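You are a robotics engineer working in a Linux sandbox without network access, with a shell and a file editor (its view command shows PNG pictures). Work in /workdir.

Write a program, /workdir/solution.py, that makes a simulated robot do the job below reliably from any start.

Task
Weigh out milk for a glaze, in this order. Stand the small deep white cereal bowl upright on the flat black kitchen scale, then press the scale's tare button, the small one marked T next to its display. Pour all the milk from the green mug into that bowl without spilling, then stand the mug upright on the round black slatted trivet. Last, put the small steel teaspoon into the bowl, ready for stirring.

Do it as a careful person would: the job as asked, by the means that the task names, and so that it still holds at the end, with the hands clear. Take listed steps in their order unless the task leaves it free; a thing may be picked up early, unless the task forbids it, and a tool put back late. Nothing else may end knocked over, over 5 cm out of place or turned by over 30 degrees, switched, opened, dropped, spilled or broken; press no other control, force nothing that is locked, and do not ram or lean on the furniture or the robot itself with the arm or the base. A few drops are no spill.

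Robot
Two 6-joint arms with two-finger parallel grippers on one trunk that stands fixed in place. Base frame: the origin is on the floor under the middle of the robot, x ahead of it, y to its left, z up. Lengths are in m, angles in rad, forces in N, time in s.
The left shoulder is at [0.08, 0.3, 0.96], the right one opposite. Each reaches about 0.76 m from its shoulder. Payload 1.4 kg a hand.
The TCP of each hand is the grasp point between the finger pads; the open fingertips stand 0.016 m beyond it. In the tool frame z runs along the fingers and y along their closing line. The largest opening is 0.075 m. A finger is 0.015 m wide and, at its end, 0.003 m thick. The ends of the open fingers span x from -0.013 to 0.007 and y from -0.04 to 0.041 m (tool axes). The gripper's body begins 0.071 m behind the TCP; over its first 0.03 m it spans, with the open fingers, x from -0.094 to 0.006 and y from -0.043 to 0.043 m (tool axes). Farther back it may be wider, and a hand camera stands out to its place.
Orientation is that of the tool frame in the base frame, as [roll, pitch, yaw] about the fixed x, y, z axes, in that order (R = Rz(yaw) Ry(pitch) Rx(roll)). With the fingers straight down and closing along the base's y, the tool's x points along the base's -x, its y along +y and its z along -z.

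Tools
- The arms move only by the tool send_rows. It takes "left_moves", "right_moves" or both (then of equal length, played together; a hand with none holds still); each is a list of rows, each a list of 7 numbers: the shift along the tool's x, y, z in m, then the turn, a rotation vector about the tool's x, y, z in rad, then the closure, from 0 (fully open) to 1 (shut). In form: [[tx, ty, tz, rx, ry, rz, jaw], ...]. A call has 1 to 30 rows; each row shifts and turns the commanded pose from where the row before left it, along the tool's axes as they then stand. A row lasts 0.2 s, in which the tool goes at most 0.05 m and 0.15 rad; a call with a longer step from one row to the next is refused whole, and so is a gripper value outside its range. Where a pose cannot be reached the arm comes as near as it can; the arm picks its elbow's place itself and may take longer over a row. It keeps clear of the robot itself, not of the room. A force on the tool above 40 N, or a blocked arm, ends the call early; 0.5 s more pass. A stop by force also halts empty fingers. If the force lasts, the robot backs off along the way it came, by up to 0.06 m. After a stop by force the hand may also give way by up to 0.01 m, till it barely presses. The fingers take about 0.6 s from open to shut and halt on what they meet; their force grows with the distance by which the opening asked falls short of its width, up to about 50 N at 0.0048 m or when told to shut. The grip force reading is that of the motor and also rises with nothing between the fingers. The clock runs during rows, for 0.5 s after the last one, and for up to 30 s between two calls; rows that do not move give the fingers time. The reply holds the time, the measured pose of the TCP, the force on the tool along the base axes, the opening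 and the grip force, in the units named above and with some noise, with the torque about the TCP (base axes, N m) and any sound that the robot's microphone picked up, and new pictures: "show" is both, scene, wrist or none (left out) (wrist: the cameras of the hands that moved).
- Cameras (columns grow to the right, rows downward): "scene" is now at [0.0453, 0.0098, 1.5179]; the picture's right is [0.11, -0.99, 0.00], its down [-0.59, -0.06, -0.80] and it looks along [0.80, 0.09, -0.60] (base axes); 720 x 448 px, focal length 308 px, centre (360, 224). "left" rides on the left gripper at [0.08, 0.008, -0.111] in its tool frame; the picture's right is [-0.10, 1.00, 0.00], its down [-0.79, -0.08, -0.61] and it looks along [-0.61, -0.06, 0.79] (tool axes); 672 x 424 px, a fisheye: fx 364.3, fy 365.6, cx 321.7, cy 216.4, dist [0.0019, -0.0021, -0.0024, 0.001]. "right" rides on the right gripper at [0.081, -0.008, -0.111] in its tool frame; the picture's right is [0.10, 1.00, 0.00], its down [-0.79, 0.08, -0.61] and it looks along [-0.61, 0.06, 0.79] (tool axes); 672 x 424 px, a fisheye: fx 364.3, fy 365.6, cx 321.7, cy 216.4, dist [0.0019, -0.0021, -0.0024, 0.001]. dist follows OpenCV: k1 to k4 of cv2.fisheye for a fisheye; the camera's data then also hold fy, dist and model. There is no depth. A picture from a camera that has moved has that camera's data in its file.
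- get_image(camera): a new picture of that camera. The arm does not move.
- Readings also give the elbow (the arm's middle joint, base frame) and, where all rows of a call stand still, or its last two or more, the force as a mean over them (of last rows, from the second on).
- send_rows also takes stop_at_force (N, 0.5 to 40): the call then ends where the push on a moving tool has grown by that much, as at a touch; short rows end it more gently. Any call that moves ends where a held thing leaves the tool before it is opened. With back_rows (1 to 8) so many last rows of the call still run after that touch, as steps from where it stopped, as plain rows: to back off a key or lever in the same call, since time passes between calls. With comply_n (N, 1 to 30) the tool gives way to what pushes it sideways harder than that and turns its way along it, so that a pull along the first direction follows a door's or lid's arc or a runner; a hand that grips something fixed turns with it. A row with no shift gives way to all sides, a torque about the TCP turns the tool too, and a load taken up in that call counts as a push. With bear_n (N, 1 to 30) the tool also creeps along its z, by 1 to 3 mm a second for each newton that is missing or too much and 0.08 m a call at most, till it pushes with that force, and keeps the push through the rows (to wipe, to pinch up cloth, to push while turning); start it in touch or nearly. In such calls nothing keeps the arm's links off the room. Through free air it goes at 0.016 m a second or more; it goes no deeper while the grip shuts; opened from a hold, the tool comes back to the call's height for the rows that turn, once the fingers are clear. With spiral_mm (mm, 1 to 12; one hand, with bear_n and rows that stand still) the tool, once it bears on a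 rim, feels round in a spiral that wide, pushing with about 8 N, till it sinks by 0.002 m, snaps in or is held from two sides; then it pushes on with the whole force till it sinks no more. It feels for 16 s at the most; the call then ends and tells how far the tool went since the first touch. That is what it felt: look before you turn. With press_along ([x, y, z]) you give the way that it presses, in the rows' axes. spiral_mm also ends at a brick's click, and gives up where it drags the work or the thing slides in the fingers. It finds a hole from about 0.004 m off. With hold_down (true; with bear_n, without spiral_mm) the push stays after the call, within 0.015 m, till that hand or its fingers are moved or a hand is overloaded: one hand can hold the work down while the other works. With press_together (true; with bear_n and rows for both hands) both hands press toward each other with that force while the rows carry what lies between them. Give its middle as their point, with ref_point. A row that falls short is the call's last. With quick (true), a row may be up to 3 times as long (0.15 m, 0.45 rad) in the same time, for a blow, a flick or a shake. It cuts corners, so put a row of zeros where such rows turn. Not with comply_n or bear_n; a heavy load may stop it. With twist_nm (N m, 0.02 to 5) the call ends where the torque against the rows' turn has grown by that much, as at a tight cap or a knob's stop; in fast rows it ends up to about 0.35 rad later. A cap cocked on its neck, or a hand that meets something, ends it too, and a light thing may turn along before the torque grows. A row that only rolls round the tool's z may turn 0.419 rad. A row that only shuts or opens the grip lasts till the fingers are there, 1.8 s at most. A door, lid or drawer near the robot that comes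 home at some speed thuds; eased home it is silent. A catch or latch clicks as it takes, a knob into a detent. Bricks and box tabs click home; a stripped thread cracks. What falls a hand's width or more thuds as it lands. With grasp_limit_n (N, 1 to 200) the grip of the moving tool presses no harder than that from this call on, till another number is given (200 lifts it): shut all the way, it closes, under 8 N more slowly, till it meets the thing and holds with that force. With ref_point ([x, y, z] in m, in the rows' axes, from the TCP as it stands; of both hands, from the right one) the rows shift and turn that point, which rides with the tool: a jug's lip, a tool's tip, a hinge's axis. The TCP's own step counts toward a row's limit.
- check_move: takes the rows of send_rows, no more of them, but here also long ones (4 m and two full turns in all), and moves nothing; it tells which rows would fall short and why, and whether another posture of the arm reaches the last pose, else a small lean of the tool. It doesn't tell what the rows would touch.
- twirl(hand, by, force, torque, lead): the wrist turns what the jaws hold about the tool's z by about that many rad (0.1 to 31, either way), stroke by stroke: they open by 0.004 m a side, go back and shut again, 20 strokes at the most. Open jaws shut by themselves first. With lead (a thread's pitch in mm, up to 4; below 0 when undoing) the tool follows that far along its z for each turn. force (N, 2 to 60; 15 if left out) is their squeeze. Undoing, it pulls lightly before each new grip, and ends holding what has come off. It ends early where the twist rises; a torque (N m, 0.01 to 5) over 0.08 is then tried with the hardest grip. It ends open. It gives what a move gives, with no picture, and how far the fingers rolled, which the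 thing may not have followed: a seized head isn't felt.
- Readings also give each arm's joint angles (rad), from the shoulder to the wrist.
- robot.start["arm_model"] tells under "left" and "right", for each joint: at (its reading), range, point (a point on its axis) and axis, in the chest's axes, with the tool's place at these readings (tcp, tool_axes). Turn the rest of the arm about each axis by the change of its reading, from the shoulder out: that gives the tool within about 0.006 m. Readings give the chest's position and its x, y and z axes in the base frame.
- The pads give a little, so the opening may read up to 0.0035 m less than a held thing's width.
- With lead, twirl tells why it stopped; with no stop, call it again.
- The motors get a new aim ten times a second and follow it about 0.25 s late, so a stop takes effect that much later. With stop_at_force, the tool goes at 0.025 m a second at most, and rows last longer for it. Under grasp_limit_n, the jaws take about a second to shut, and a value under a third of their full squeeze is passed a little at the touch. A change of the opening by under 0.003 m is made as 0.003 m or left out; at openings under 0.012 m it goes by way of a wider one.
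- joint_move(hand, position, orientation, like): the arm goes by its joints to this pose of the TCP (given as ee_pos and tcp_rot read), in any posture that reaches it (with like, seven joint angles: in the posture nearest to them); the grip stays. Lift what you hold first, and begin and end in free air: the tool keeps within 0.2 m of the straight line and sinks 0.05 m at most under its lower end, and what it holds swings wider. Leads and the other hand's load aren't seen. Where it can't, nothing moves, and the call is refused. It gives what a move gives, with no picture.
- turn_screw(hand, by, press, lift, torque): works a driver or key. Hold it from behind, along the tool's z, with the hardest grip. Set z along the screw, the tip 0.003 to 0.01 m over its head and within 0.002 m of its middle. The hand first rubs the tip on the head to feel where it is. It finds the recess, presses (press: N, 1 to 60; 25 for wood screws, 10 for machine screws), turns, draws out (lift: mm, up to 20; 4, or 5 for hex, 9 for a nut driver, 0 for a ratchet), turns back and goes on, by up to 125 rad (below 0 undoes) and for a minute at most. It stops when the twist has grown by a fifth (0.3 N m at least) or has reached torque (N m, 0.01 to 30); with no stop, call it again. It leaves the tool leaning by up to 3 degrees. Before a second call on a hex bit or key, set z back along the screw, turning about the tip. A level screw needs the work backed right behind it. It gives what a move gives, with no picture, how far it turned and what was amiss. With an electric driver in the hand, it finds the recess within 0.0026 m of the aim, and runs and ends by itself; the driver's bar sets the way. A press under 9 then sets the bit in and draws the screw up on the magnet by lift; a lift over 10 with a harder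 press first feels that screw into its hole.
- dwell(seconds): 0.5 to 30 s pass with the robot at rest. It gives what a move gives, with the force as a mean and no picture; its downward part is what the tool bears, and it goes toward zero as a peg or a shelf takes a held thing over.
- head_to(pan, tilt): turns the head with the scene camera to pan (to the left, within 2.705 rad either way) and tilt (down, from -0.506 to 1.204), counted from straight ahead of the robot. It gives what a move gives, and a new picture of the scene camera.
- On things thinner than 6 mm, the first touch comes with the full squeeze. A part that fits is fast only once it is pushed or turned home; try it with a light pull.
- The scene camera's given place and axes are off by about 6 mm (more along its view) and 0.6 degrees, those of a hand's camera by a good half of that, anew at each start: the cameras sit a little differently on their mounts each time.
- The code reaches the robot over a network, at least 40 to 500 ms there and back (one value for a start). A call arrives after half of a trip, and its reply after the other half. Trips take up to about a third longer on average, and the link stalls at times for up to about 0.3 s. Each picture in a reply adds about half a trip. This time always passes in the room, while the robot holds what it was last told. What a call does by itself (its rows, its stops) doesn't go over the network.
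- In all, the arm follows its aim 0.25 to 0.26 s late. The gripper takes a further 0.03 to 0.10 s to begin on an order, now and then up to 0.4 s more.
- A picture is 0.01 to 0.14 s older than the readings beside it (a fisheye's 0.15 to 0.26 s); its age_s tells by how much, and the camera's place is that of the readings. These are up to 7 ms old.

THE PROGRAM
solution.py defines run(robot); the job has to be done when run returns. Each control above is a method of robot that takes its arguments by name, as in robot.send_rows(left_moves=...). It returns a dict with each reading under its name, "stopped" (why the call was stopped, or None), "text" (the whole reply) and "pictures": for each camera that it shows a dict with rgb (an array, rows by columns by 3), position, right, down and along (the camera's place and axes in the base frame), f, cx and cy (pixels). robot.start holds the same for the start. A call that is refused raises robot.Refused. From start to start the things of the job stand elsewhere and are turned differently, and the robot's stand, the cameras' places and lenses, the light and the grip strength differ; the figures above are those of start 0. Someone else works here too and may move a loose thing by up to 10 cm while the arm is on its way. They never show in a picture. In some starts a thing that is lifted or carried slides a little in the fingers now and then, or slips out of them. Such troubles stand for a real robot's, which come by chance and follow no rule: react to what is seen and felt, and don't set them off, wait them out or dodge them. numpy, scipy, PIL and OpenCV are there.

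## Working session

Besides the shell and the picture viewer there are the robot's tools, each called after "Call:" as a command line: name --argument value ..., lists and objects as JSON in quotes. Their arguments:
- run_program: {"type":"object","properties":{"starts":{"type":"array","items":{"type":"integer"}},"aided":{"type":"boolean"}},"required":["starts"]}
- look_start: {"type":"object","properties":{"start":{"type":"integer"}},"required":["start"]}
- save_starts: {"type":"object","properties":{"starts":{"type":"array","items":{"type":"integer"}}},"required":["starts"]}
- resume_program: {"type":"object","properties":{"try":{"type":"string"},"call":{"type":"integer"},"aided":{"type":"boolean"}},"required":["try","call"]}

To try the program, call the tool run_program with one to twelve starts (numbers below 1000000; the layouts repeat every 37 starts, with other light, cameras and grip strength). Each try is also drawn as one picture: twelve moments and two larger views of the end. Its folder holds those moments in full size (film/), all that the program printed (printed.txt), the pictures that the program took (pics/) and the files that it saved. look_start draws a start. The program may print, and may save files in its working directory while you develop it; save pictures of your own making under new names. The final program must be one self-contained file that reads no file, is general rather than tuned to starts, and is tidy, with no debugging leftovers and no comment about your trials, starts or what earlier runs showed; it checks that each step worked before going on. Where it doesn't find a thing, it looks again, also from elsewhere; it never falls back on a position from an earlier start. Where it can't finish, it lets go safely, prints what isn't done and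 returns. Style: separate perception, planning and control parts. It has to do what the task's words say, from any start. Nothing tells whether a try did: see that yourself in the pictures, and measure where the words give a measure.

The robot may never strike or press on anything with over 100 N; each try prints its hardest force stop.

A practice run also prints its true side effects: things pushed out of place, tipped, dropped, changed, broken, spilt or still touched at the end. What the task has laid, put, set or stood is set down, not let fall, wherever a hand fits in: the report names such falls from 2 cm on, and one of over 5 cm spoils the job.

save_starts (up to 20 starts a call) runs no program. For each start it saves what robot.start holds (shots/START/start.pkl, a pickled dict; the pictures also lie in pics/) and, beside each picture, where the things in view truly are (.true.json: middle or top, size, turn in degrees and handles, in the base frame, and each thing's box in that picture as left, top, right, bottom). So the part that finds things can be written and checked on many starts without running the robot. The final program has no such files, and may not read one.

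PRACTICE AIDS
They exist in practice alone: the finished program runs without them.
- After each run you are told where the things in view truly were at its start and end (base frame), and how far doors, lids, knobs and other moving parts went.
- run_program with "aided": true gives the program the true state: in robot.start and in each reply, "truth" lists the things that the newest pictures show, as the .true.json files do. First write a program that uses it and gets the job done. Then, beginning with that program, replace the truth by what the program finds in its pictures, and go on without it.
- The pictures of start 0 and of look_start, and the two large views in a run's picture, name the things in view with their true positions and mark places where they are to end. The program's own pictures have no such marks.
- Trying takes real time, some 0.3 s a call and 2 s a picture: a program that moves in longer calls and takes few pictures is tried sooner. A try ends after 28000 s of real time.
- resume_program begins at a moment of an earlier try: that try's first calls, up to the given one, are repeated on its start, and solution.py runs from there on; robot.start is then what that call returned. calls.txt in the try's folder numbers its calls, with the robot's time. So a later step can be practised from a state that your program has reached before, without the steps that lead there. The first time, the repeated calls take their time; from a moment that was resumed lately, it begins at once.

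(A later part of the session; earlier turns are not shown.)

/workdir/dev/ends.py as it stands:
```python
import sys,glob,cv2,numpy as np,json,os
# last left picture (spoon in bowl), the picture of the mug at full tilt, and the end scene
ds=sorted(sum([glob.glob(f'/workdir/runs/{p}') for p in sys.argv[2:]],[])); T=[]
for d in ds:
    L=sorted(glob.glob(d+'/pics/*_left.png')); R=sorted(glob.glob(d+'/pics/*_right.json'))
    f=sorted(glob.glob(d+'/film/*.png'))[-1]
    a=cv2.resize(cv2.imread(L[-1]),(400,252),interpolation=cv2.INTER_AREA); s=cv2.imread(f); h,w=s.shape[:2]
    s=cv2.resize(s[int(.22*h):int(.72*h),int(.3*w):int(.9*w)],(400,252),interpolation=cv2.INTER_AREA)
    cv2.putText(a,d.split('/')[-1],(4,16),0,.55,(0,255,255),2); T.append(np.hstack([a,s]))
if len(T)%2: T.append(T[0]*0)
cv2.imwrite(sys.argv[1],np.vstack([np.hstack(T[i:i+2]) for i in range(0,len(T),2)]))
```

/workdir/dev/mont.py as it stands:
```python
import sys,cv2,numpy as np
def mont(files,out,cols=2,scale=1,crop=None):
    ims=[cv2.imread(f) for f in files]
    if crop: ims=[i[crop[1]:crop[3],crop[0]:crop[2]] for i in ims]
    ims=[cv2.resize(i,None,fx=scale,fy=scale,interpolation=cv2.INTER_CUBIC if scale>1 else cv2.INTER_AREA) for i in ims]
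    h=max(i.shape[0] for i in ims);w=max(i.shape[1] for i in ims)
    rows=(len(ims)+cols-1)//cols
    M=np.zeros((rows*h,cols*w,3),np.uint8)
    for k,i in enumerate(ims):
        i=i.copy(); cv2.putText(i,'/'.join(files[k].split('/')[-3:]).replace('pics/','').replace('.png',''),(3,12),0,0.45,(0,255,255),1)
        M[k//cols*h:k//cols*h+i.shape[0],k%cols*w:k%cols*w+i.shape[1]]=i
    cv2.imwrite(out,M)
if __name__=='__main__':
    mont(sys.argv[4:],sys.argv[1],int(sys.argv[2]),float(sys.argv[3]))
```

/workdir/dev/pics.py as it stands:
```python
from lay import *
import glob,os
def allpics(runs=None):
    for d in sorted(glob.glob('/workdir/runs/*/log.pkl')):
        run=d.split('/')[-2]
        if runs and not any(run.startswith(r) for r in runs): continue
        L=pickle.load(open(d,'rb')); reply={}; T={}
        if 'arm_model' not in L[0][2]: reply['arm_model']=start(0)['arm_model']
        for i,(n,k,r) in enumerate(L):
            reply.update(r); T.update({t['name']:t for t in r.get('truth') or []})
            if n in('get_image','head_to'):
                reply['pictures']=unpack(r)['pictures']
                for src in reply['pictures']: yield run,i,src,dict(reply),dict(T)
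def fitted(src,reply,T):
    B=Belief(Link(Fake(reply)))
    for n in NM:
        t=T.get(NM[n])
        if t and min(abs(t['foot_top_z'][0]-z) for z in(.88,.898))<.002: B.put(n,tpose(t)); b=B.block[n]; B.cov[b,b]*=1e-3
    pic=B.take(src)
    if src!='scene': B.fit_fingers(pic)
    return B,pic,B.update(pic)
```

View /tmp/m.png

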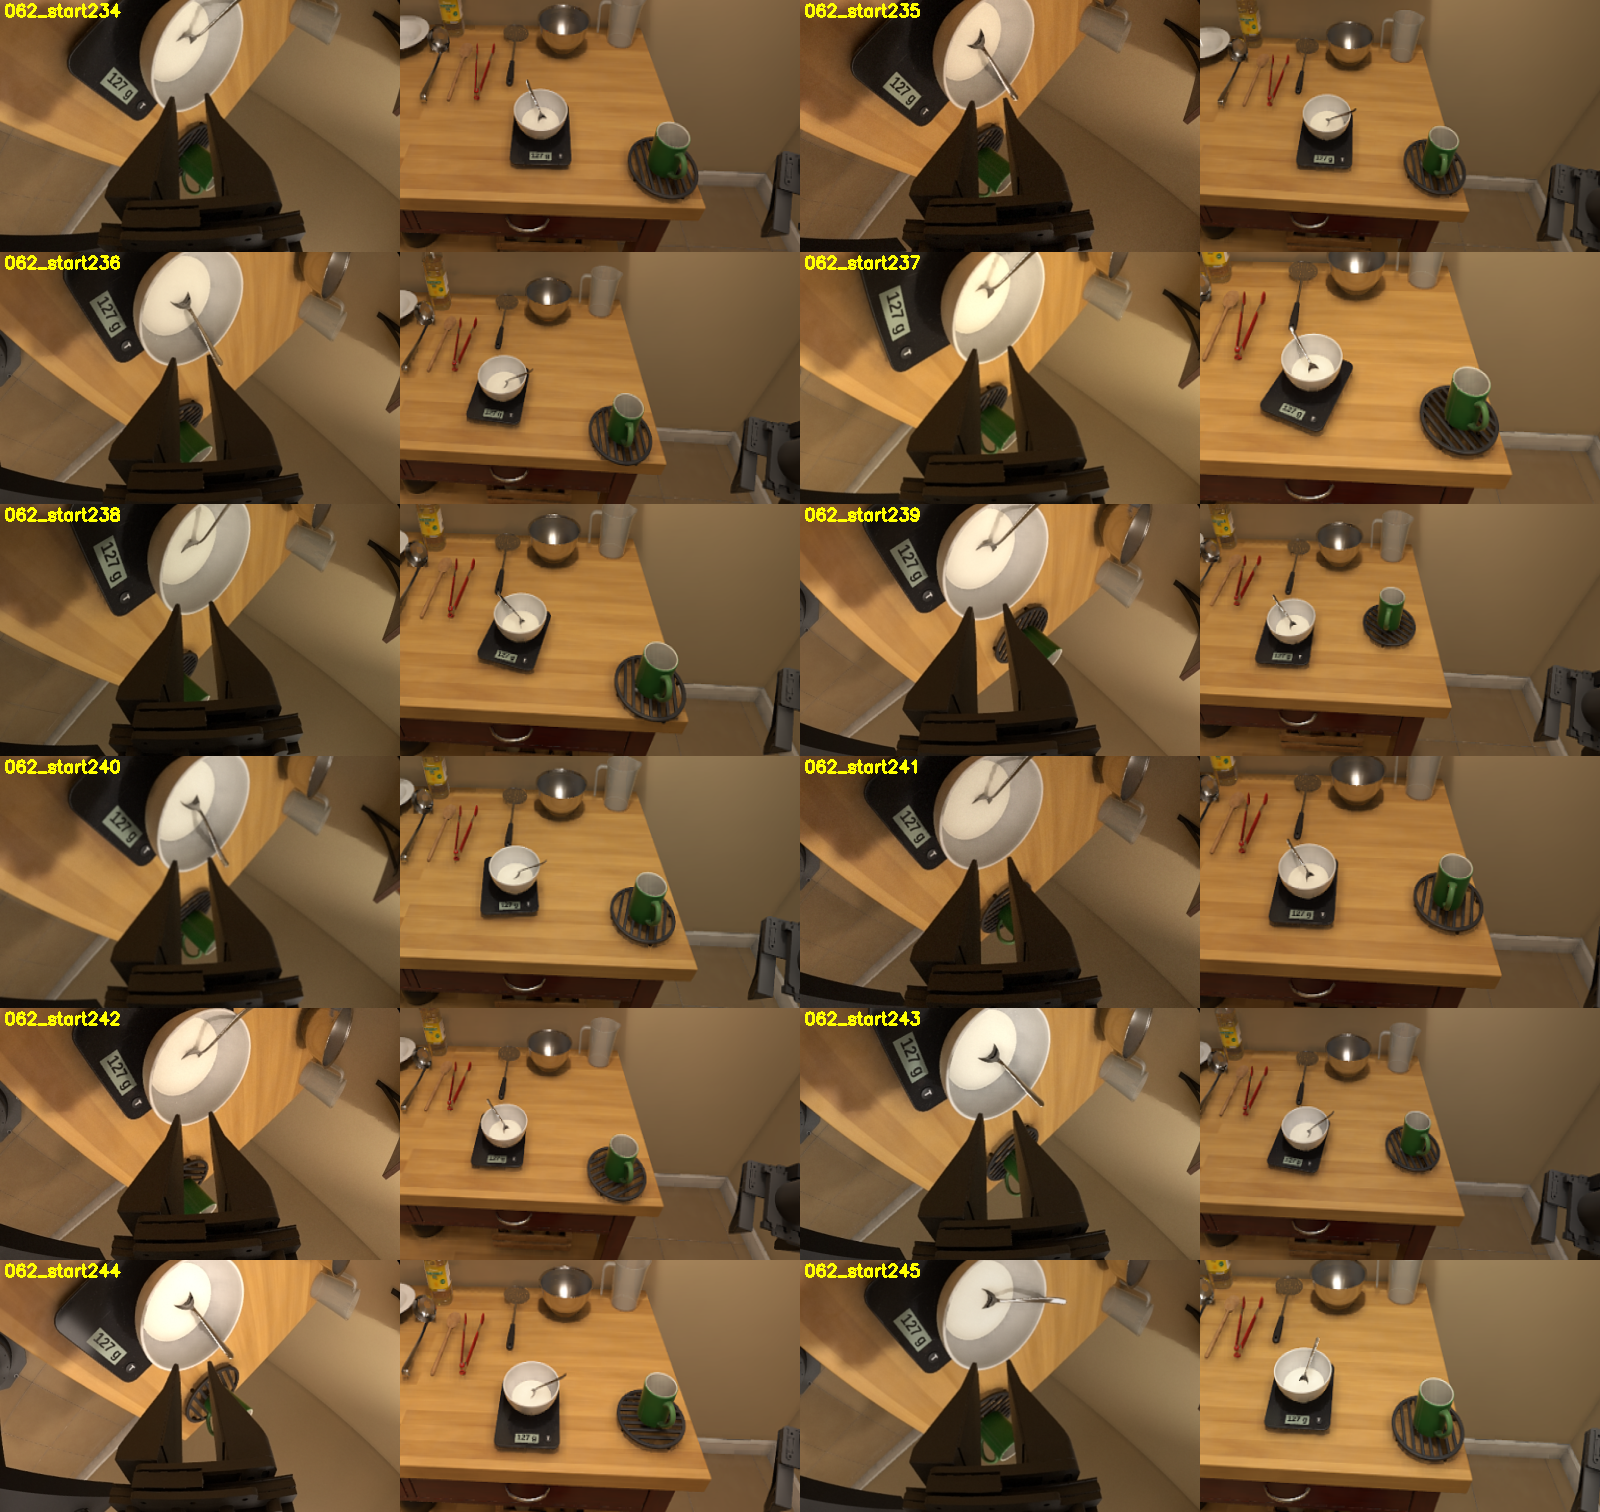

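Call:
run_program --starts '[246,247,248,249,250,251,252,253,254,255,256,258]'

```text
start 246: the program ran to its end; ended at 269 s after 165 calls; force stops 0; side effects: none; picture: runs/063_start246/film.png
truly, at the start (base frame, m): cereal bowl middle [0.679, 0.285, 0.914], turned -95.0 degrees; kitchen scale middle [0.68, 0.027, 0.889], turned -90.0 degrees; kitchen scale tare button middle [0.594, -0.028, 0.899], slid to -0.0 (shut 0.0, open 0.002); mug middle [0.604, -0.142, 0.927], turned 174.0 degrees; trivet middle [0.679, -0.356, 0.889], turned 104.0 degrees; teaspoon middle [0.506, 0.116, 0.887], turned -75.0 degrees
truly, at the end (base frame, m): cereal bowl middle [0.686, 0.027, 0.932], turned -125.0 degrees; kitchen scale middle [0.68, 0.027, 0.889], turned -90.0 degrees; kitchen scale tare button middle [0.594, -0.028, 0.899], slid to -0.0 (shut 0.0, open 0.002); mug middle [0.656, -0.354, 0.945], turned -170.0 degrees; trivet middle [0.679, -0.356, 0.889], turned 104.0 degrees; teaspoon middle [0.686, -0.006, 0.946], turned 77.0 degrees
truly, parts that move: kitchen scale tare button slides from 0 (shut) to 2 (open) mm: -0 at the start, -0 to 0.2 on the way, -0 at the end; cutlery drawer slides from 0 (shut) to 400 (open) mm: 0 at the start, 0 to 0 on the way, 0 at the end

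start 247: the program ran to its end; ended at 332 s after 204 calls; force stops 0; side effects: none; picture: runs/063_start247/film.png
truly, at the start (base frame, m): cereal bowl middle [0.701, 0.333, 0.914], turned -175.0 degrees; kitchen scale middle [0.68, 0.112, 0.889], turned -90.0 degrees; kitchen scale tare button middle [0.594, 0.057, 0.899], slid to -0.0 (shut 0.0, open 0.002); mug middle [0.581, -0.049, 0.927], turned 99.0 degrees; trivet middle [0.633, -0.225, 0.889], turned 88.0 degrees; teaspoon middle [0.529, 0.155, 0.887], turned -82.0 degrees; cutlery drawer middle [0.731, 0.149, 0.725], slid to 0.0 (shut 0.0, open 0.4)
truly, at the end (base frame, m): cereal bowl middle [0.676, 0.101, 0.932], turned 158.0 degrees; kitchen scale middle [0.68, 0.112, 0.889], turned -90.0 degrees; kitchen scale tare button middle [0.594, 0.057, 0.899], slid to -0.0 (shut 0.0, open 0.002); mug middle [0.611, -0.227, 0.945], turned -157.0 degrees; trivet middle [0.633, -0.225, 0.889], turned 88.0 degrees; teaspoon middle [0.701, 0.119, 0.946], turned -139.0 degrees
truly, parts that move: kitchen scale tare button slides from 0 (shut) to 2 (open) mm: -0 at the start, -0 to 1.8 on the way, -0 at the end; cutlery drawer slides from 0 (shut) to 400 (open) mm: 0 at the start, 0 to 0 on the way, 0 at the end
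Setback: the scale is not where it was.

start 248: the program ran to its end; ended at 302 s after 191 calls; force stops 0; side effects: none; picture: runs/063_start248/film.png
truly, at the start (base frame, m): cereal bowl middle [0.617, 0.379, 0.914], turned 78.0 degrees; kitchen scale middle [0.649, 0.1, 0.889], turned -90.0 degrees; kitchen scale tare button middle [0.563, 0.045, 0.899], slid to -0.0 (shut 0.0, open 0.002); mug middle [0.779, -0.142, 0.927], turned -84.0 degrees; trivet middle [0.556, -0.264, 0.889], turned 172.0 degrees; teaspoon middle [0.509, 0.18, 0.887], turned 90.0 degrees
truly, at the end (base frame, m): cereal bowl middle [0.657, 0.096, 0.932], turned 53.0 degrees; kitchen scale middle [0.649, 0.1, 0.889], turned -90.0 degrees; kitchen scale tare button middle [0.563, 0.045, 0.899], slid to -0.0 (shut 0.0, open 0.002); mug middle [0.536, -0.26, 0.945], turned 174.0 degrees; trivet middle [0.556, -0.264, 0.889], turned 172.0 degrees; teaspoon middle [0.664, 0.058, 0.948], turned 99.0 degrees
truly, parts that move: kitchen scale tare button slides from 0 (shut) to 2 (open) mm: -0 at the start, -0 to 2 on the way, -0 at the end; cutlery drawer slides from 0 (shut) to 400 (open) mm: 0 at the start, 0 to 0 on the way, 0 at the end

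start 249: the program ran to its end; ended at 333 s after 199 calls; force stops 0; side effects: none; picture: runs/063_start249/film.png
truly, at the start (base frame, m): cereal bowl middle [0.619, 0.382, 0.914], turned -33.0 degrees; kitchen scale middle [0.66, 0.128, 0.889], turned -99.0 degrees; kitchen scale tare button middle [0.567, 0.087, 0.899], slid to -0.0 (shut 0.0, open 0.002); mug middle [0.706, -0.06, 0.927], turned 175.0 degrees; trivet middle [0.606, -0.243, 0.889], turned 17.0 degrees; teaspoon middle [0.493, 0.18, 0.887], turned 90.0 degrees
truly, at the end (base frame, m): cereal bowl middle [0.667, 0.121, 0.932], turned -56.0 degrees; kitchen scale middle [0.66, 0.128, 0.889], turned -99.0 degrees; kitchen scale tare button middle [0.567, 0.087, 0.899], slid to -0.0 (shut 0.0, open 0.002); mug middle [0.583, -0.241, 0.945], turned 176.0 degrees; trivet middle [0.606, -0.243, 0.889], turned 16.0 degrees; teaspoon middle [0.671, 0.084, 0.947], turned 86.0 degrees
truly, parts that move: kitchen scale tare button slides from 0 (shut) to 2 (open) mm: -0 at the start, -0 to 1.2 on the way, -0 at the end; cutlery drawer slides from 0 (shut) to 400 (open) mm: 0 at the start, 0 to 0 on the way, 0 at the end
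Setback: send_rows was stopped: stopped in row 9 (left hand): the held thing left the tool; the commanded pose is now the measured one.

start 250: the program ran to its end; ended at 301 s after 170 calls; force stops 0; side effects: none; picture: runs/063_start250/film.png
truly, at the start (base frame, m): cereal bowl middle [0.633, 0.361, 0.914], turned 32.0 degrees; kitchen scale middle [0.699, 0.082, 0.889], turned -86.0 degrees; kitchen scale tare button middle [0.617, 0.021, 0.899], slid to -0.0 (shut 0.0, open 0.002); mug middle [0.531, -0.083, 0.927], turned 165.0 degrees; trivet middle [0.572, -0.266, 0.889], turned -69.0 degrees; teaspoon middle [0.551, 0.139, 0.887], turned 93.0 degrees
truly, at the end (base frame, m): cereal bowl middle [0.696, 0.073, 0.932], turned 10.0 degrees; kitchen scale middle [0.699, 0.082, 0.889], turned -86.0 degrees; kitchen scale tare button middle [0.617, 0.021, 0.899], slid to -0.0 (shut 0.0, open 0.002); mug middle [0.555, -0.274, 0.945], turned -155.0 degrees; trivet middle [0.572, -0.266, 0.889], turned -69.0 degrees; teaspoon middle [0.697, 0.045, 0.945], turned 100.0 degrees
truly, parts that move: kitchen scale tare button slides from 0 (shut) to 2 (open) mm: -0 at the start, -0 to -0 on the way, -0 at the end; cutlery drawer slides from 0 (shut) to 400 (open) mm: 0 at the start, 0 to 0 on the way, 0 at the end

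start 251: the program ran to its end; ended at 286 s after 170 calls; force stops 0; side effects: teaspoon was let fall 2 cm into its place; picture: runs/063_start251/film.png
truly, at the start (base frame, m): cereal bowl middle [0.672, 0.383, 0.914], turned -164.0 degrees; kitchen scale middle [0.699, 0.143, 0.889], turned -89.0 degrees; kitchen scale tare button middle [0.614, 0.086, 0.899], slid to -0.0 (shut 0.0, open 0.002); mug middle [0.715, -0.06, 0.927], turned -176.0 degrees; trivet middle [0.684, -0.252, 0.889], turned -101.0 degrees; teaspoon middle [0.552, 0.18, 0.887], turned 90.0 degrees
truly, at the end (base frame, m): cereal bowl middle [0.695, 0.12, 0.932], turned 164.0 degrees; kitchen scale middle [0.699, 0.143, 0.889], turned -89.0 degrees; kitchen scale tare button middle [0.614, 0.086, 0.899], slid to -0.0 (shut 0.0, open 0.002); mug middle [0.664, -0.258, 0.945], turned -162.0 degrees; trivet middle [0.684, -0.252, 0.889], turned -101.0 degrees; teaspoon middle [0.715, 0.135, 0.944], turned -137.0 degrees
truly, parts that move: kitchen scale tare button slides from 0 (shut) to 2 (open) mm: -0 at the start, -0 to 0.6 on the way, -0 at the end; cutlery drawer slides from 0 (shut) to 400 (open) mm: 0 at the start, 0 to 0 on the way, 0 at the end

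start 252: the program ran to its end; ended at 356 s after 188 calls; force stops 0; side effects: none; picture: runs/063_start252/film.png
truly, at the start (base frame, m): cereal bowl middle [0.669, 0.438, 0.914], turned 155.0 degrees; kitchen scale middle [0.713, 0.152, 0.889], turned -84.0 degrees; kitchen scale tare button middle [0.634, 0.088, 0.899], slid to -0.0 (shut 0.0, open 0.002); mug middle [0.741, -0.027, 0.927], turned -123.0 degrees; trivet middle [0.586, -0.248, 0.889], turned -126.0 degrees; teaspoon middle [0.495, 0.209, 0.887], turned 86.0 degrees
truly, at the end (base frame, m): cereal bowl middle [0.705, 0.135, 0.932], turned 123.0 degrees; kitchen scale middle [0.713, 0.152, 0.889], turned -83.0 degrees; kitchen scale tare button middle [0.634, 0.088, 0.899], slid to -0.0 (shut 0.0, open 0.002); mug middle [0.566, -0.253, 0.945], turned -168.0 degrees; trivet middle [0.586, -0.248, 0.889], turned -126.0 degrees; teaspoon middle [0.71, 0.103, 0.946], turned 94.0 degrees
truly, parts that move: kitchen scale tare button slides from 0 (shut) to 2 (open) mm: -0 at the start, -0 to 1.5 on the way, -0 at the end; cutlery drawer slides from 0 (shut) to 400 (open) mm: 0 at the start, 0 to 0 on the way, 0 at the end

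start 253: the program ran to its end; ended at 338 s after 193 calls; force stops 0; side effects: none; picture: runs/063_start253/film.png
truly, at the start (base frame, m): cereal bowl middle [0.569, 0.383, 0.914], turned 14.0 degrees; kitchen scale middle [0.633, 0.1, 0.889], turned -90.0 degrees; kitchen scale tare button middle [0.547, 0.045, 0.899], slid to -0.0 (shut 0.0, open 0.002); mug middle [0.702, -0.151, 0.927], turned -95.0 degrees; trivet middle [0.553, -0.23, 0.889], turned 0.0 degrees; teaspoon middle [0.493, 0.18, 0.887], turned 90.0 degrees
truly, at the end (base frame, m): cereal bowl middle [0.647, 0.1, 0.932], turned -11.0 degrees; kitchen scale middle [0.633, 0.1, 0.889], turned -90.0 degrees; kitchen scale tare button middle [0.547, 0.045, 0.899], slid to -0.0 (shut 0.0, open 0.002); mug middle [0.535, -0.224, 0.945], turned 167.0 degrees; trivet middle [0.553, -0.23, 0.889], turned 0.0 degrees; teaspoon middle [0.647, 0.064, 0.947], turned 83.0 degrees
truly, parts that move: kitchen scale tare button slides from 0 (shut) to 2 (open) mm: -0 at the start, -0 to 1.8 on the way, -0 at the end; cutlery drawer slides from 0 (shut) to 400 (open) mm: 0 at the start, 0 to 0 on the way, 0 at the end

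start 254: the program ran to its end; ended at 290 s after 166 calls; force stops 0; side effects: none; picture: runs/063_start254/film.png
truly, at the start (base frame, m): cereal bowl middle [0.661, 0.403, 0.914], turned -57.0 degrees; kitchen scale middle [0.709, 0.138, 0.889], turned -82.0 degrees; kitchen scale tare button middle [0.632, 0.071, 0.899], slid to -0.0 (shut 0.0, open 0.002); mug middle [0.591, -0.053, 0.927], turned -104.0 degrees; trivet middle [0.633, -0.266, 0.889], turned -12.0 degrees; teaspoon middle [0.556, 0.215, 0.887], turned -87.0 degrees
truly, at the end (base frame, m): cereal bowl middle [0.693, 0.119, 0.932], turned -87.0 degrees; kitchen scale middle [0.709, 0.138, 0.889], turned -82.0 degrees; kitchen scale tare button middle [0.632, 0.071, 0.899], slid to -0.0 (shut 0.0, open 0.002); mug middle [0.618, -0.274, 0.945], turned -163.0 degrees; trivet middle [0.633, -0.266, 0.889], turned -12.0 degrees; teaspoon middle [0.712, 0.148, 0.947], turned -116.0 degrees
truly, parts that move: kitchen scale tare button slides from 0 (shut) to 2 (open) mm: -0 at the start, -0 to 0.7 on the way, -0 at the end; cutlery drawer slides from 0 (shut) to 400 (open) mm: 0 at the start, 0 to 0 on the way, 0 at the end

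start 255: the program ran to its end; ended at 346 s after 203 calls; force stops 0; side effects: none; picture: runs/063_start255/film.png
truly, at the start (base frame, m): cereal bowl middle [0.668, 0.395, 0.914], turned 95.0 degrees; kitchen scale middle [0.699, 0.1, 0.889], turned -90.0 degrees; kitchen scale tare button middle [0.613, 0.045, 0.899], slid to -0.0 (shut 0.0, open 0.002); mug middle [0.653, -0.047, 0.927], turned 2.0 degrees; trivet middle [0.659, -0.242, 0.889], turned 84.0 degrees; teaspoon middle [0.559, 0.18, 0.887], turned 90.0 degrees
truly, at the end (base frame, m): cereal bowl middle [0.696, 0.088, 0.932], turned 63.0 degrees; kitchen scale middle [0.699, 0.1, 0.889], turned -90.0 degrees; kitchen scale tare button middle [0.613, 0.045, 0.899], slid to -0.0 (shut 0.0, open 0.002); mug middle [0.635, -0.242, 0.945], turned -162.0 degrees; trivet middle [0.659, -0.242, 0.889], turned 84.0 degrees; teaspoon middle [0.707, 0.059, 0.946], turned 115.0 degrees
truly, parts that move: kitchen scale tare button slides from 0 (shut) to 2 (open) mm: -0 at the start, -0 to 2 on the way, -0 at the end; cutlery drawer slides from 0 (shut) to 400 (open) mm: 0 at the start, 0 to 0 on the way, 0 at the end

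start 256: the program ran to its end; ended at 407 s after 242 calls; force stops 0; side effects: none; picture: runs/063_start256/film.png
truly, at the start (base frame, m): cereal bowl middle [0.686, 0.4, 0.914], turned -69.0 degrees; kitchen scale middle [0.696, 0.1, 0.889], turned -90.0 degrees; kitchen scale tare button middle [0.61, 0.045, 0.899], slid to -0.0 (shut 0.0, open 0.002); mug middle [0.81, -0.092, 0.927], turned 12.0 degrees; trivet middle [0.61, -0.199, 0.889], turned 93.0 degrees; teaspoon middle [0.556, 0.18, 0.887], turned 90.0 degrees
truly, at the end (base frame, m): cereal bowl middle [0.702, 0.092, 0.932], turned -110.0 degrees; kitchen scale middle [0.696, 0.1, 0.889], turned -90.0 degrees; kitchen scale tare button middle [0.61, 0.045, 0.899], slid to -0.0 (shut 0.0, open 0.002); mug middle [0.595, -0.21, 0.945], turned -157.0 degrees; trivet middle [0.61, -0.199, 0.889], turned 93.0 degrees; teaspoon middle [0.702, 0.064, 0.945], turned 95.0 degrees
truly, parts that move: kitchen scale tare button slides from 0 (shut) to 2 (open) mm: -0 at the start, -0 to 1.6 on the way, -0 at the end; cutlery drawer slides from 0 (shut) to 400 (open) mm: 0 at the start, 0 to 0 on the way, 0 at the end
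Setback: the bowl is not where it was.

start 258: the program ran to its end; ended at 767 s after 457 calls; force stops 0; side effects: none; picture: runs/063_start258/film.png
truly, at the start (base frame, m): cereal bowl middle [0.738, 0.218, 0.914], turned -15.0 degrees; kitchen scale middle [0.73, -0.006, 0.889], turned -90.0 degrees; kitchen scale tare button middle [0.644, -0.061, 0.899], slid to -0.0 (shut 0.0, open 0.002); mug middle [0.824, -0.231, 0.927], turned 10.0 degrees; trivet middle [0.65, -0.336, 0.889], turned 0.0 degrees; teaspoon middle [0.611, 0.185, 0.887], turned -93.0 degrees
truly, at the end (base frame, m): cereal bowl middle [0.725, -0.019, 0.932], turned -66.0 degrees; kitchen scale middle [0.73, -0.006, 0.889], turned -90.0 degrees; kitchen scale tare button middle [0.644, -0.061, 0.899], slid to -0.0 (shut 0.0, open 0.002); mug middle [0.631, -0.338, 0.945], turned -170.0 degrees; trivet middle [0.65, -0.336, 0.889], turned 0.0 degrees; teaspoon middle [0.712, 0.016, 0.944], turned -81.0 degrees
truly, parts that move: kitchen scale tare button slides from 0 (shut) to 2 (open) mm: -0 at the start, -0 to 0.5 on the way, -0 at the end; cutlery drawer slides from 0 (shut) to 400 (open) mm: 0 at the start, 0 to 0 on the way, 0 at the end
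Setback: send_rows was stopped: stopped in row 23 (right hand): the held thing left the tool; the commanded pose is now the measured one.
Setback: send_rows was stopped: stopped in row 7 (left hand): the held thing left the tool; the commanded pose is now the measured one.
Setback: send_rows was stopped: stopped in row 4 (left hand): the held thing left the tool; the commanded pose is now the measured one.
Setback: the spoon does not lie in the bowl.
Setback: cannot find the spoon.
Setback: cannot find the spoon.
Setback: the spoon is not where it was.
Setback: cannot find the spoon.
Setback: cannot find the spoon.
Not done: put the teaspoon into the bowl.
```

```bash
cd /workdir && python dev/ends.py /tmp/m.png '063_*'; for s in 258; do echo $s; awk '{printf "%s:%s:%s ", $1,$2,substr($4,1,4)} END{print ""}' runs/063_start$s/calls.txt | fold -w 220 | tail -26; ls runs/063_start$s/pics | grep png | tail -100 | tr '\n' ' '; echo; done
```

```text
258
:136.9:send 86:138.8:send 87:140.0:send 88:142.4:send 89:143.1:join 90:146.5:send 91:147.7:dwel 92:147.7:get_ 93:154.5:send 94:155.7:send 95:156.8:dwel 96:156.9:get_ 97:158.5:send 98:161.3:send 99:162.5:dwel 100:162.5:ge
t_ 101:164.4:send 102:165.6:send 103:166.8:dwel 104:166.8:get_ 105:168.5:send 106:169.7:send 107:170.8:send 108:172.4:send 109:174.2:send 110:179.8:send 111:180.8:send 112:183.3:send 113:184.5:send 114:185.3:join 115:186
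.3:send 116:188.0:send 117:189.2:send 118:191.8:send 119:195.0:send 120:195.8:join 121:197.0:send 122:198.0:head 123:199.2:head 124:204.1:send 125:205.2:dwel 126:205.3:get_ 127:212.1:send 128:213.2:send 129:214.4:dwel 13
0:214.4:get_ 131:216.4:send 132:219.3:send 133:220.5:dwel 134:220.6:get_ 135:222.4:send 136:223.6:send 137:224.8:dwel 138:224.8:get_ 139:226.5:send 140:227.7:send 141:228.9:send 142:230.0:send 143:231.6:send 144:233.4:se
nd 145:240.0:send 146:241.8:send 147:243.3:send 148:245.9:send 149:246.7:join 150:249.9:send 151:251.1:send 152:252.2:dwel 153:252.3:get_ 154:259.1:send 155:260.2:send 156:261.4:dwel 157:261.4:get_ 158:262.6:send 159:265
.8:send 160:266.9:send 161:268.1:dwel 162:268.1:get_ 163:270.0:send 164:271.3:send 165:272.4:send 166:273.6:dwel 167:273.7:get_ 168:275.3:send 169:276.5:send 170:277.7:send 171:278.8:send 172:280.0:dwel 173:280.0:get_ 17
4:281.3:send 175:284.5:send 176:285.6:dwel 177:285.7:get_ 178:285.8:get_ 179:289.3:send 180:290.4:dwel 181:290.5:get_ 182:290.6:get_ 183:294.0:send 184:295.1:dwel 185:295.2:get_ 186:295.4:get_ 187:298.7:send 188:299.8:dw
el 189:299.9:get_ 190:300.1:get_ 191:305.1:send 192:308.6:dwel 193:309.8:dwel 194:309.9:get_ 195:315.2:send 196:318.6:send 197:319.7:send 198:323.5:send 199:324.7:dwel 200:324.8:get_ 201:328.7:send 202:329.4:join 203:330
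.6:dwel 204:330.6:get_ 205:330.8:get_ 206:332.9:send 207:336.7:send 208:337.9:send 209:339.1:dwel 210:339.1:get_ 211:339.3:get_ 212:340.5:send 213:342.1:send 214:344.1:send 215:346.1:send 216:348.7:send 217:351.4:send 21
8:352.1:join 219:353.3:send 220:354.4:head 221:355.5:head 222:359.3:send 223:360.5:dwel 224:360.5:get_ 225:362.4:send 226:364.3:send 227:365.6:send 228:366.8:send 229:367.9:send 230:369.7:send 231:370.9:send 232:372.3:se
nd 233:373.4:send 234:375.8:send 235:381.2:send 236:382.4:send 237:385.0:send 238:388.2:send 239:388.9:join 240:390.1:send 241:391.1:send 242:393.7:send 243:394.8:send 244:395.6:join 245:396.6:send 246:397.6:head 247:402
.5:send 248:403.6:dwel 249:403.7:get_ 250:409.8:send 251:411.0:dwel 252:411.0:get_ 253:415.3:send 254:416.1:join 255:417.2:head 256:421.5:send 257:422.6:dwel 258:422.7:get_ 259:424.8:send 260:426.6:send 261:427.9:send 26
2:429.1:send 263:430.8:send 264:432.4:send 265:433.6:send 266:434.8:send 267:435.9:send 268:437.1:send 269:438.3:send 270:440.6:send 271:445.0:send 272:446.2:send 273:448.8:send 274:452.4:send 275:453.1:join 276:454.6:se
nd 277:455.5:send 278:458.1:send 279:459.3:send 280:460.1:join 281:461.1:send 282:462.2:head 283:467.0:send 284:468.2:dwel 285:468.2:get_ 286:474.3:send 287:475.5:dwel 288:475.6:get_ 289:479.9:send 290:480.6:join 291:481
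.7:head 292:486.8:send 293:488.0:dwel 294:488.1:get_ 295:490.6:send 296:492.2:send 297:493.3:send 298:494.5:send 299:496.3:send 300:497.4:send 301:498.6:send 302:500.2:send 303:501.4:send 304:502.6:send 305:503.7:send 30
6:504.9:send 307:506.1:send 308:508.4:send 309:512.7:send 310:519.4:send 311:520.3:send 312:522.1:send 313:523.3:dwel 314:523.3:get_ 315:523.5:get_ 316:525.8:send 317:526.9:send 318:528.1:dwel 319:528.1:get_ 320:528.3:ge
t_ 321:530.7:send 322:532.1:send 323:533.3:send 324:536.1:send 325:540.1:send 326:541.2:send 327:542.4:dwel 328:542.4:get_ 329:548.6:send 330:549.8:dwel 331:549.8:get_ 332:554.3:send 333:555.1:join 334:556.2:head 335:561
.0:send 336:562.2:dwel 337:562.2:get_ 338:568.4:send 339:569.5:dwel 340:569.6:get_ 341:573.9:send 342:574.7:join 343:575.8:head 344:577.2:head 345:578.8:head 346:580.2:head 347:582.6:send 348:583.8:dwel 349:583.8:get_ 35
0:586.8:send 351:587.6:join 352:590.0:send 353:591.1:dwel 354:591.2:get_ 355:594.1:send 356:594.9:join 357:595.9:head 358:600.8:send 359:602.0:dwel 360:602.0:get_ 361:608.1:send 362:609.3:dwel 363:609.4:get_ 364:613.7:se
nd 365:614.4:join 366:615.5:head 367:616.9:head 368:618.5:head 369:619.9:head 370:622.4:send 371:623.5:dwel 372:623.6:get_ 373:626.5:send 374:627.3:join 375:629.7:send 376:630.8:dwel 377:630.9:get_ 378:633.8:send 379:634
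.5:join 380:635.6:head 381:640.6:send 382:641.7:dwel 383:641.8:get_ 384:647.9:send 385:649.0:dwel 386:649.1:get_ 387:653.4:send 388:654.2:join 389:655.2:head 390:656.7:head 391:658.3:head 392:659.7:head 393:662.1:send 39
4:663.3:dwel 395:663.3:get_ 396:667.8:send 397:668.9:dwel 398:669.0:get_ 399:670.3:send 400:671.4:dwel 401:671.5:get_ 402:673.0:send 403:674.1:dwel 404:674.2:get_ 405:675.5:send 406:678.1:send 407:682.3:send 408:683.0:jo
in 409:684.2:send 410:685.2:head 411:690.1:send 412:691.3:dwel 413:691.3:get_ 414:697.5:send 415:698.6:dwel 416:698.7:get_ 417:703.0:send 418:703.8:join 419:704.8:head 420:706.3:head 421:708.0:head 422:709.4:head 423:711
.8:send 424:713.0:dwel 425:713.1:get_ 426:716.4:send 427:717.2:join 428:719.6:send 429:720.7:dwel 430:720.8:get_ 431:723.7:send 432:724.5:join 433:725.5:head 434:730.4:send 435:731.6:dwel 436:731.6:get_ 437:737.7:send 43
8:738.9:dwel 439:738.9:get_ 440:743.2:send 441:744.0:join 442:745.1:head 443:746.5:head 444:748.2:head 445:749.6:head 446:752.1:send 447:753.2:dwel 448:753.3:get_ 449:756.5:send 450:757.3:join 451:759.7:send 452:760.8:dw
el 453:760.9:get_ 454:763.8:send 455:764.6:join 456:765.6:head 457:766.8:head 
087_right.png 092_right.png 096_right.png 112_right.png 117_right.png 121_right.png 126_right.png 147_scene.png 148_scene.png 151_right.png 156_right.png 160_right.png 165_right.png 181_right.png 186_right.png 191_right.png 197_right.png 203_right.png 207_right.png 208_scene.png 211_right.png 212_scene.png 215_right.png 216_scene.png 219_right.png 220_scene.png 224_right.png 231_left.png 235_right.png 236_scene.png 241_right.png 242_scene.png 251_scene.png 252_scene.png 255_left.png 279_scene.png 282_left.png 285_left.png 288_scene.png 291_left.png 316_scene.png 319_left.png 322_left.png 325_scene.png 328_left.png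 349_left.png 350_scene.png 354_left.png 355_scene.png 363_left.png 366_left.png 369_scene.png 372_left.png 375_left.png 378_scene.png 379_scene.png 380_scene.png 381_scene.png 384_left.png 389_right.png 392_scene.png 395_left.png 398_left.png 401_scene.png 402_scene.png 403_scene.png 404_scene.png 407_left.png 412_right.png 415_scene.png 418_left.png 421_left.png 424_scene.png 425_scene.png 426_scene.png 427_scene.png 430_left.png 433_left.png 436_left.png 439_left.png 445_scene.png 448_left.png 451_left.png 454_scene.png 455_scene.png 456_scene.png 457_scene.png 460_left.png 465_right.png 468_scene.png 471_left.png 474_left.png 477_scene.png 478_scene.png 479_scene.png 480_scene.png 483_left.png 488_right.png 491_scene.png 492_scene.png 
```

View /tmp/m.png

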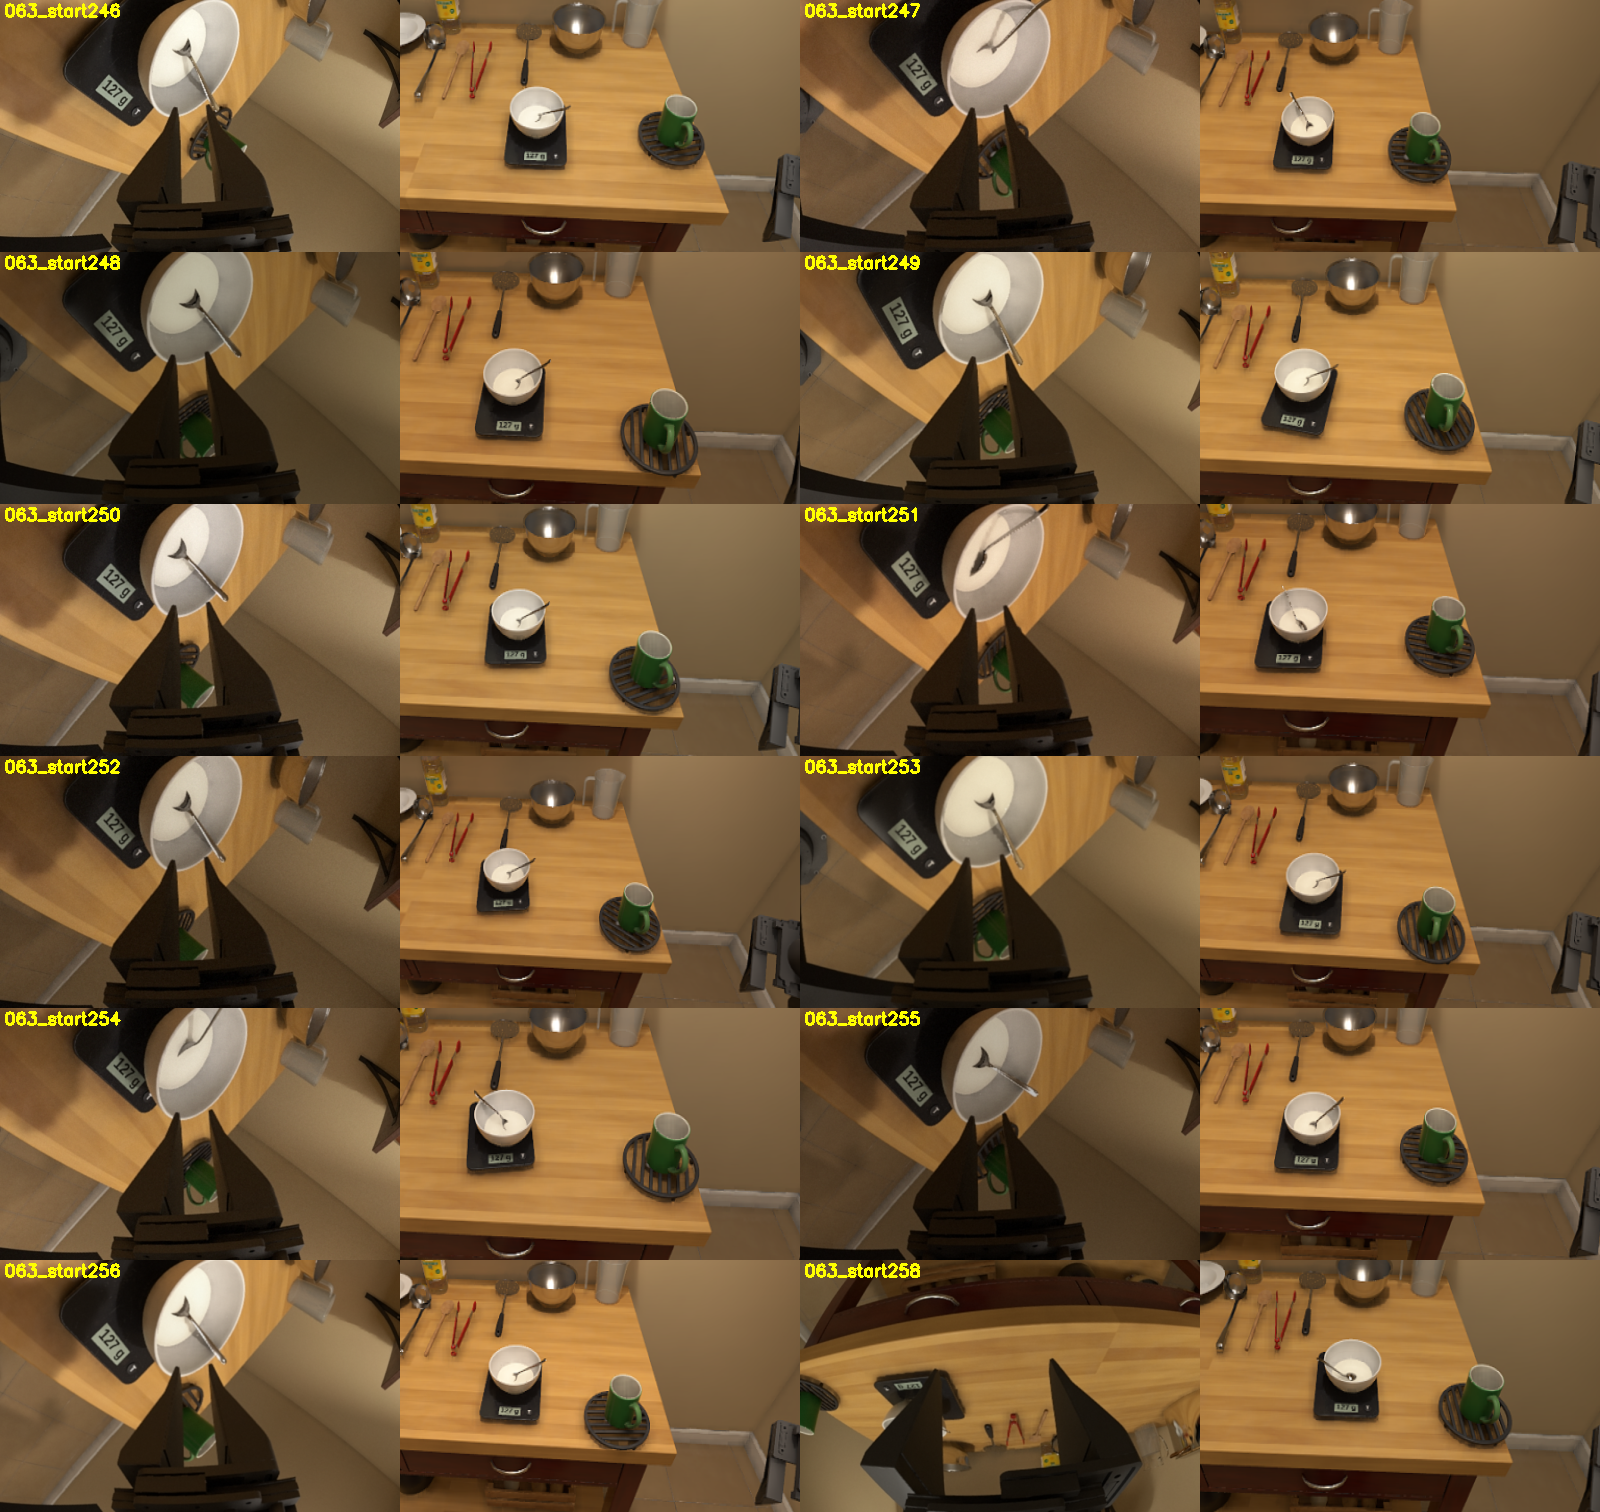

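View /workdir/runs/063_start258/film.png

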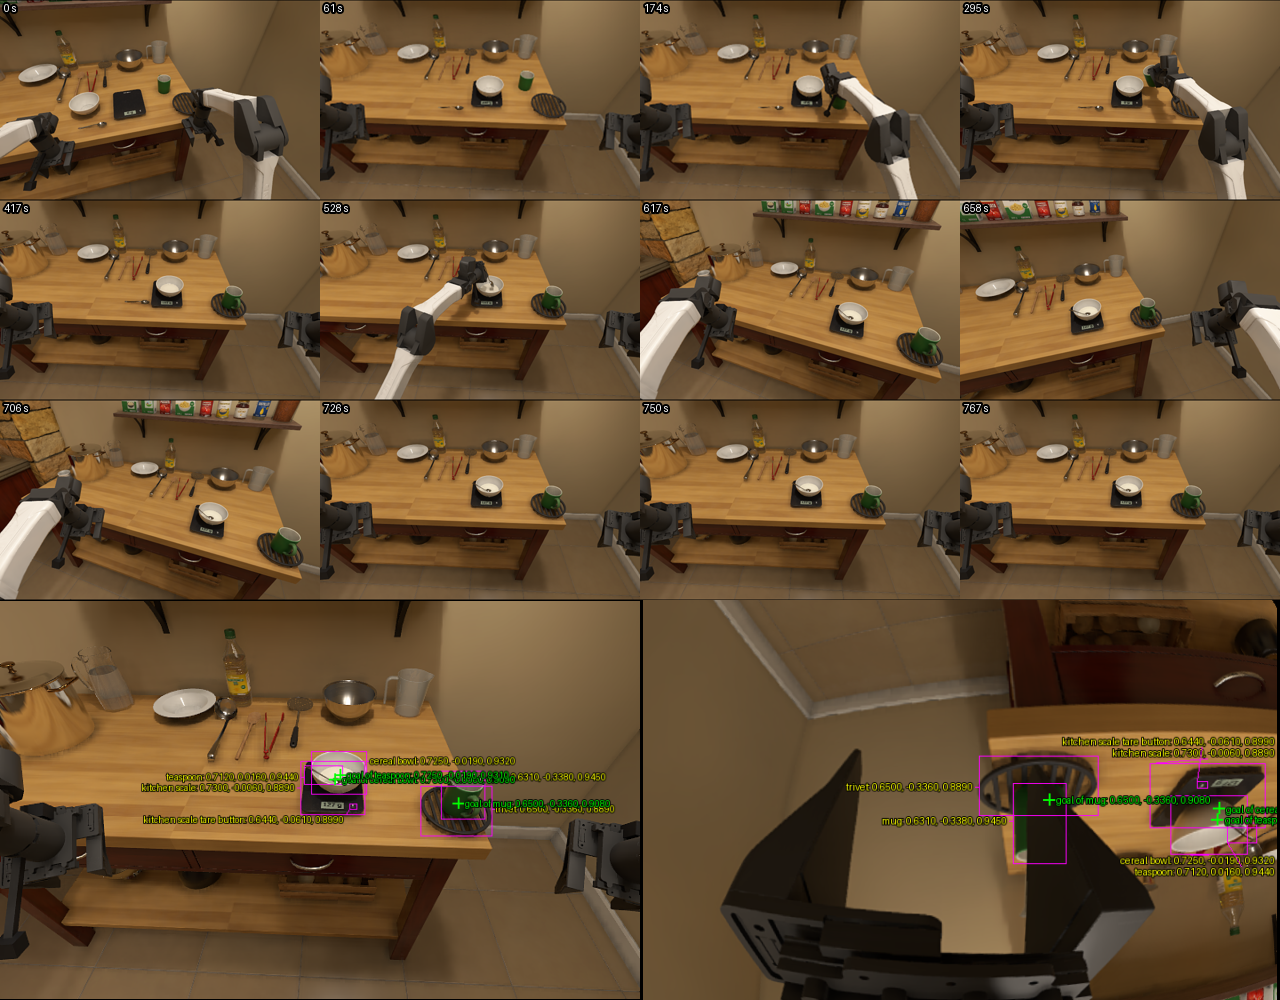

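```bash
cd /workdir && R=runs/063_start258/pics; python dev/mont.py /tmp/m.png 3 0.8 $R/363_left.png $R/366_left.png $R/369_scene.png $R/126_right.png $R/147_scene.png $R/430_left.png $R/255_left.png $R/291_left.png $R/328_left.png; cat dev/harn.py dev/t_in.py
```

```text
import pickle,cv2,numpy as np,inspect
from sol import *
NM={'scale':'kitchen scale','bowl':'cereal bowl','mug':'mug','trivet':'trivet','spoon':'teaspoon'}
def tpose(t):
    a=rad(t['yaw']); c=np.array([*t['centre'][:2],t['foot_top_z'][0]])
    return upright(c-(0.019*heading(a) if t['name']=='mug' else 0),a)
def pack(r):
    r=dict(r); r['pictures']={c:{**p,'rgb':cv2.imencode('.png',p['rgb'])[1]} for c,p in r.get('pictures',{}).items()}; return r
def unpack(r):
    r=dict(r); r['pictures']={c:{**p,'rgb':cv2.imdecode(p['rgb'],1)} for c,p in r.get('pictures',{}).items()}; return r
class Rec:
    def __init__(s,robot): s._r=robot; s.start=robot.start; s.Refused=robot.Refused; s.log=[('start',{},pack(robot.start))]; s.truth={t['name']:t for t in robot.start.get('truth',[])}
    def __getattr__(s,n):
        def f(**k):
            r=getattr(s._r,n)(**k); s.log.append((n,k,pack(r))); s.truth.update({t['name']:t for t in r.get('truth') or []})
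            for l in r['text'].split('\n'):
                if not l.startswith(('t:','left_','right_','chest','head','left joints','right joints')) and n!='get_image': print(f'    #{len(s.log)-1}>',l[:200])
            return r
        return f
    def save(s): pickle.dump(s.log,open('log.pkl','wb'))
def load(run): return [(n,k,unpack(r)) for n,k,r in pickle.load(open(f'/workdir/runs/{run}/log.pkl','rb'))]
def overlay(B,pic,names):
    im=cv2.resize(pic.reply['pictures'][pic.source]['rgb'][...,::-1],None,fx=1,fy=1).copy(); im[pic.free<.5]//=2
    for n in names:
        if n=='fingers' or B.knows(n):
            for o,P in B.curves(pic,n):
                for u in o.seen(pic.camera,P)[0]: cv2.circle(im,tuple(np.round(np.clip(u,-1e4,1e4)).astype(int).tolist()),1,(0,0,255),-1)
    return im
def mm(v): return (np.asarray(v)*1000).round(1)
def dg(v): return np.degrees(v).round(1)
from pics import *
import sys
for run,i,src,reply,T in allpics(sys.argv[1:]):
    if 'cereal bowl' not in T: continue
    B,pic,s=fitted(src,reply,T)
    if (s.get('bowl') or 0)>.7:
        t=T.get('teaspoon'); inb=t and norm(np.array(t['centre'][:2])-T['cereal bowl']['centre'][:2])<.06 and t['centre'][2]<.955
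        print(run[:3],i,src[0],'IN' if inb else '','%.3f'%steel_in_bowl(B,pic),end=' | ')
```

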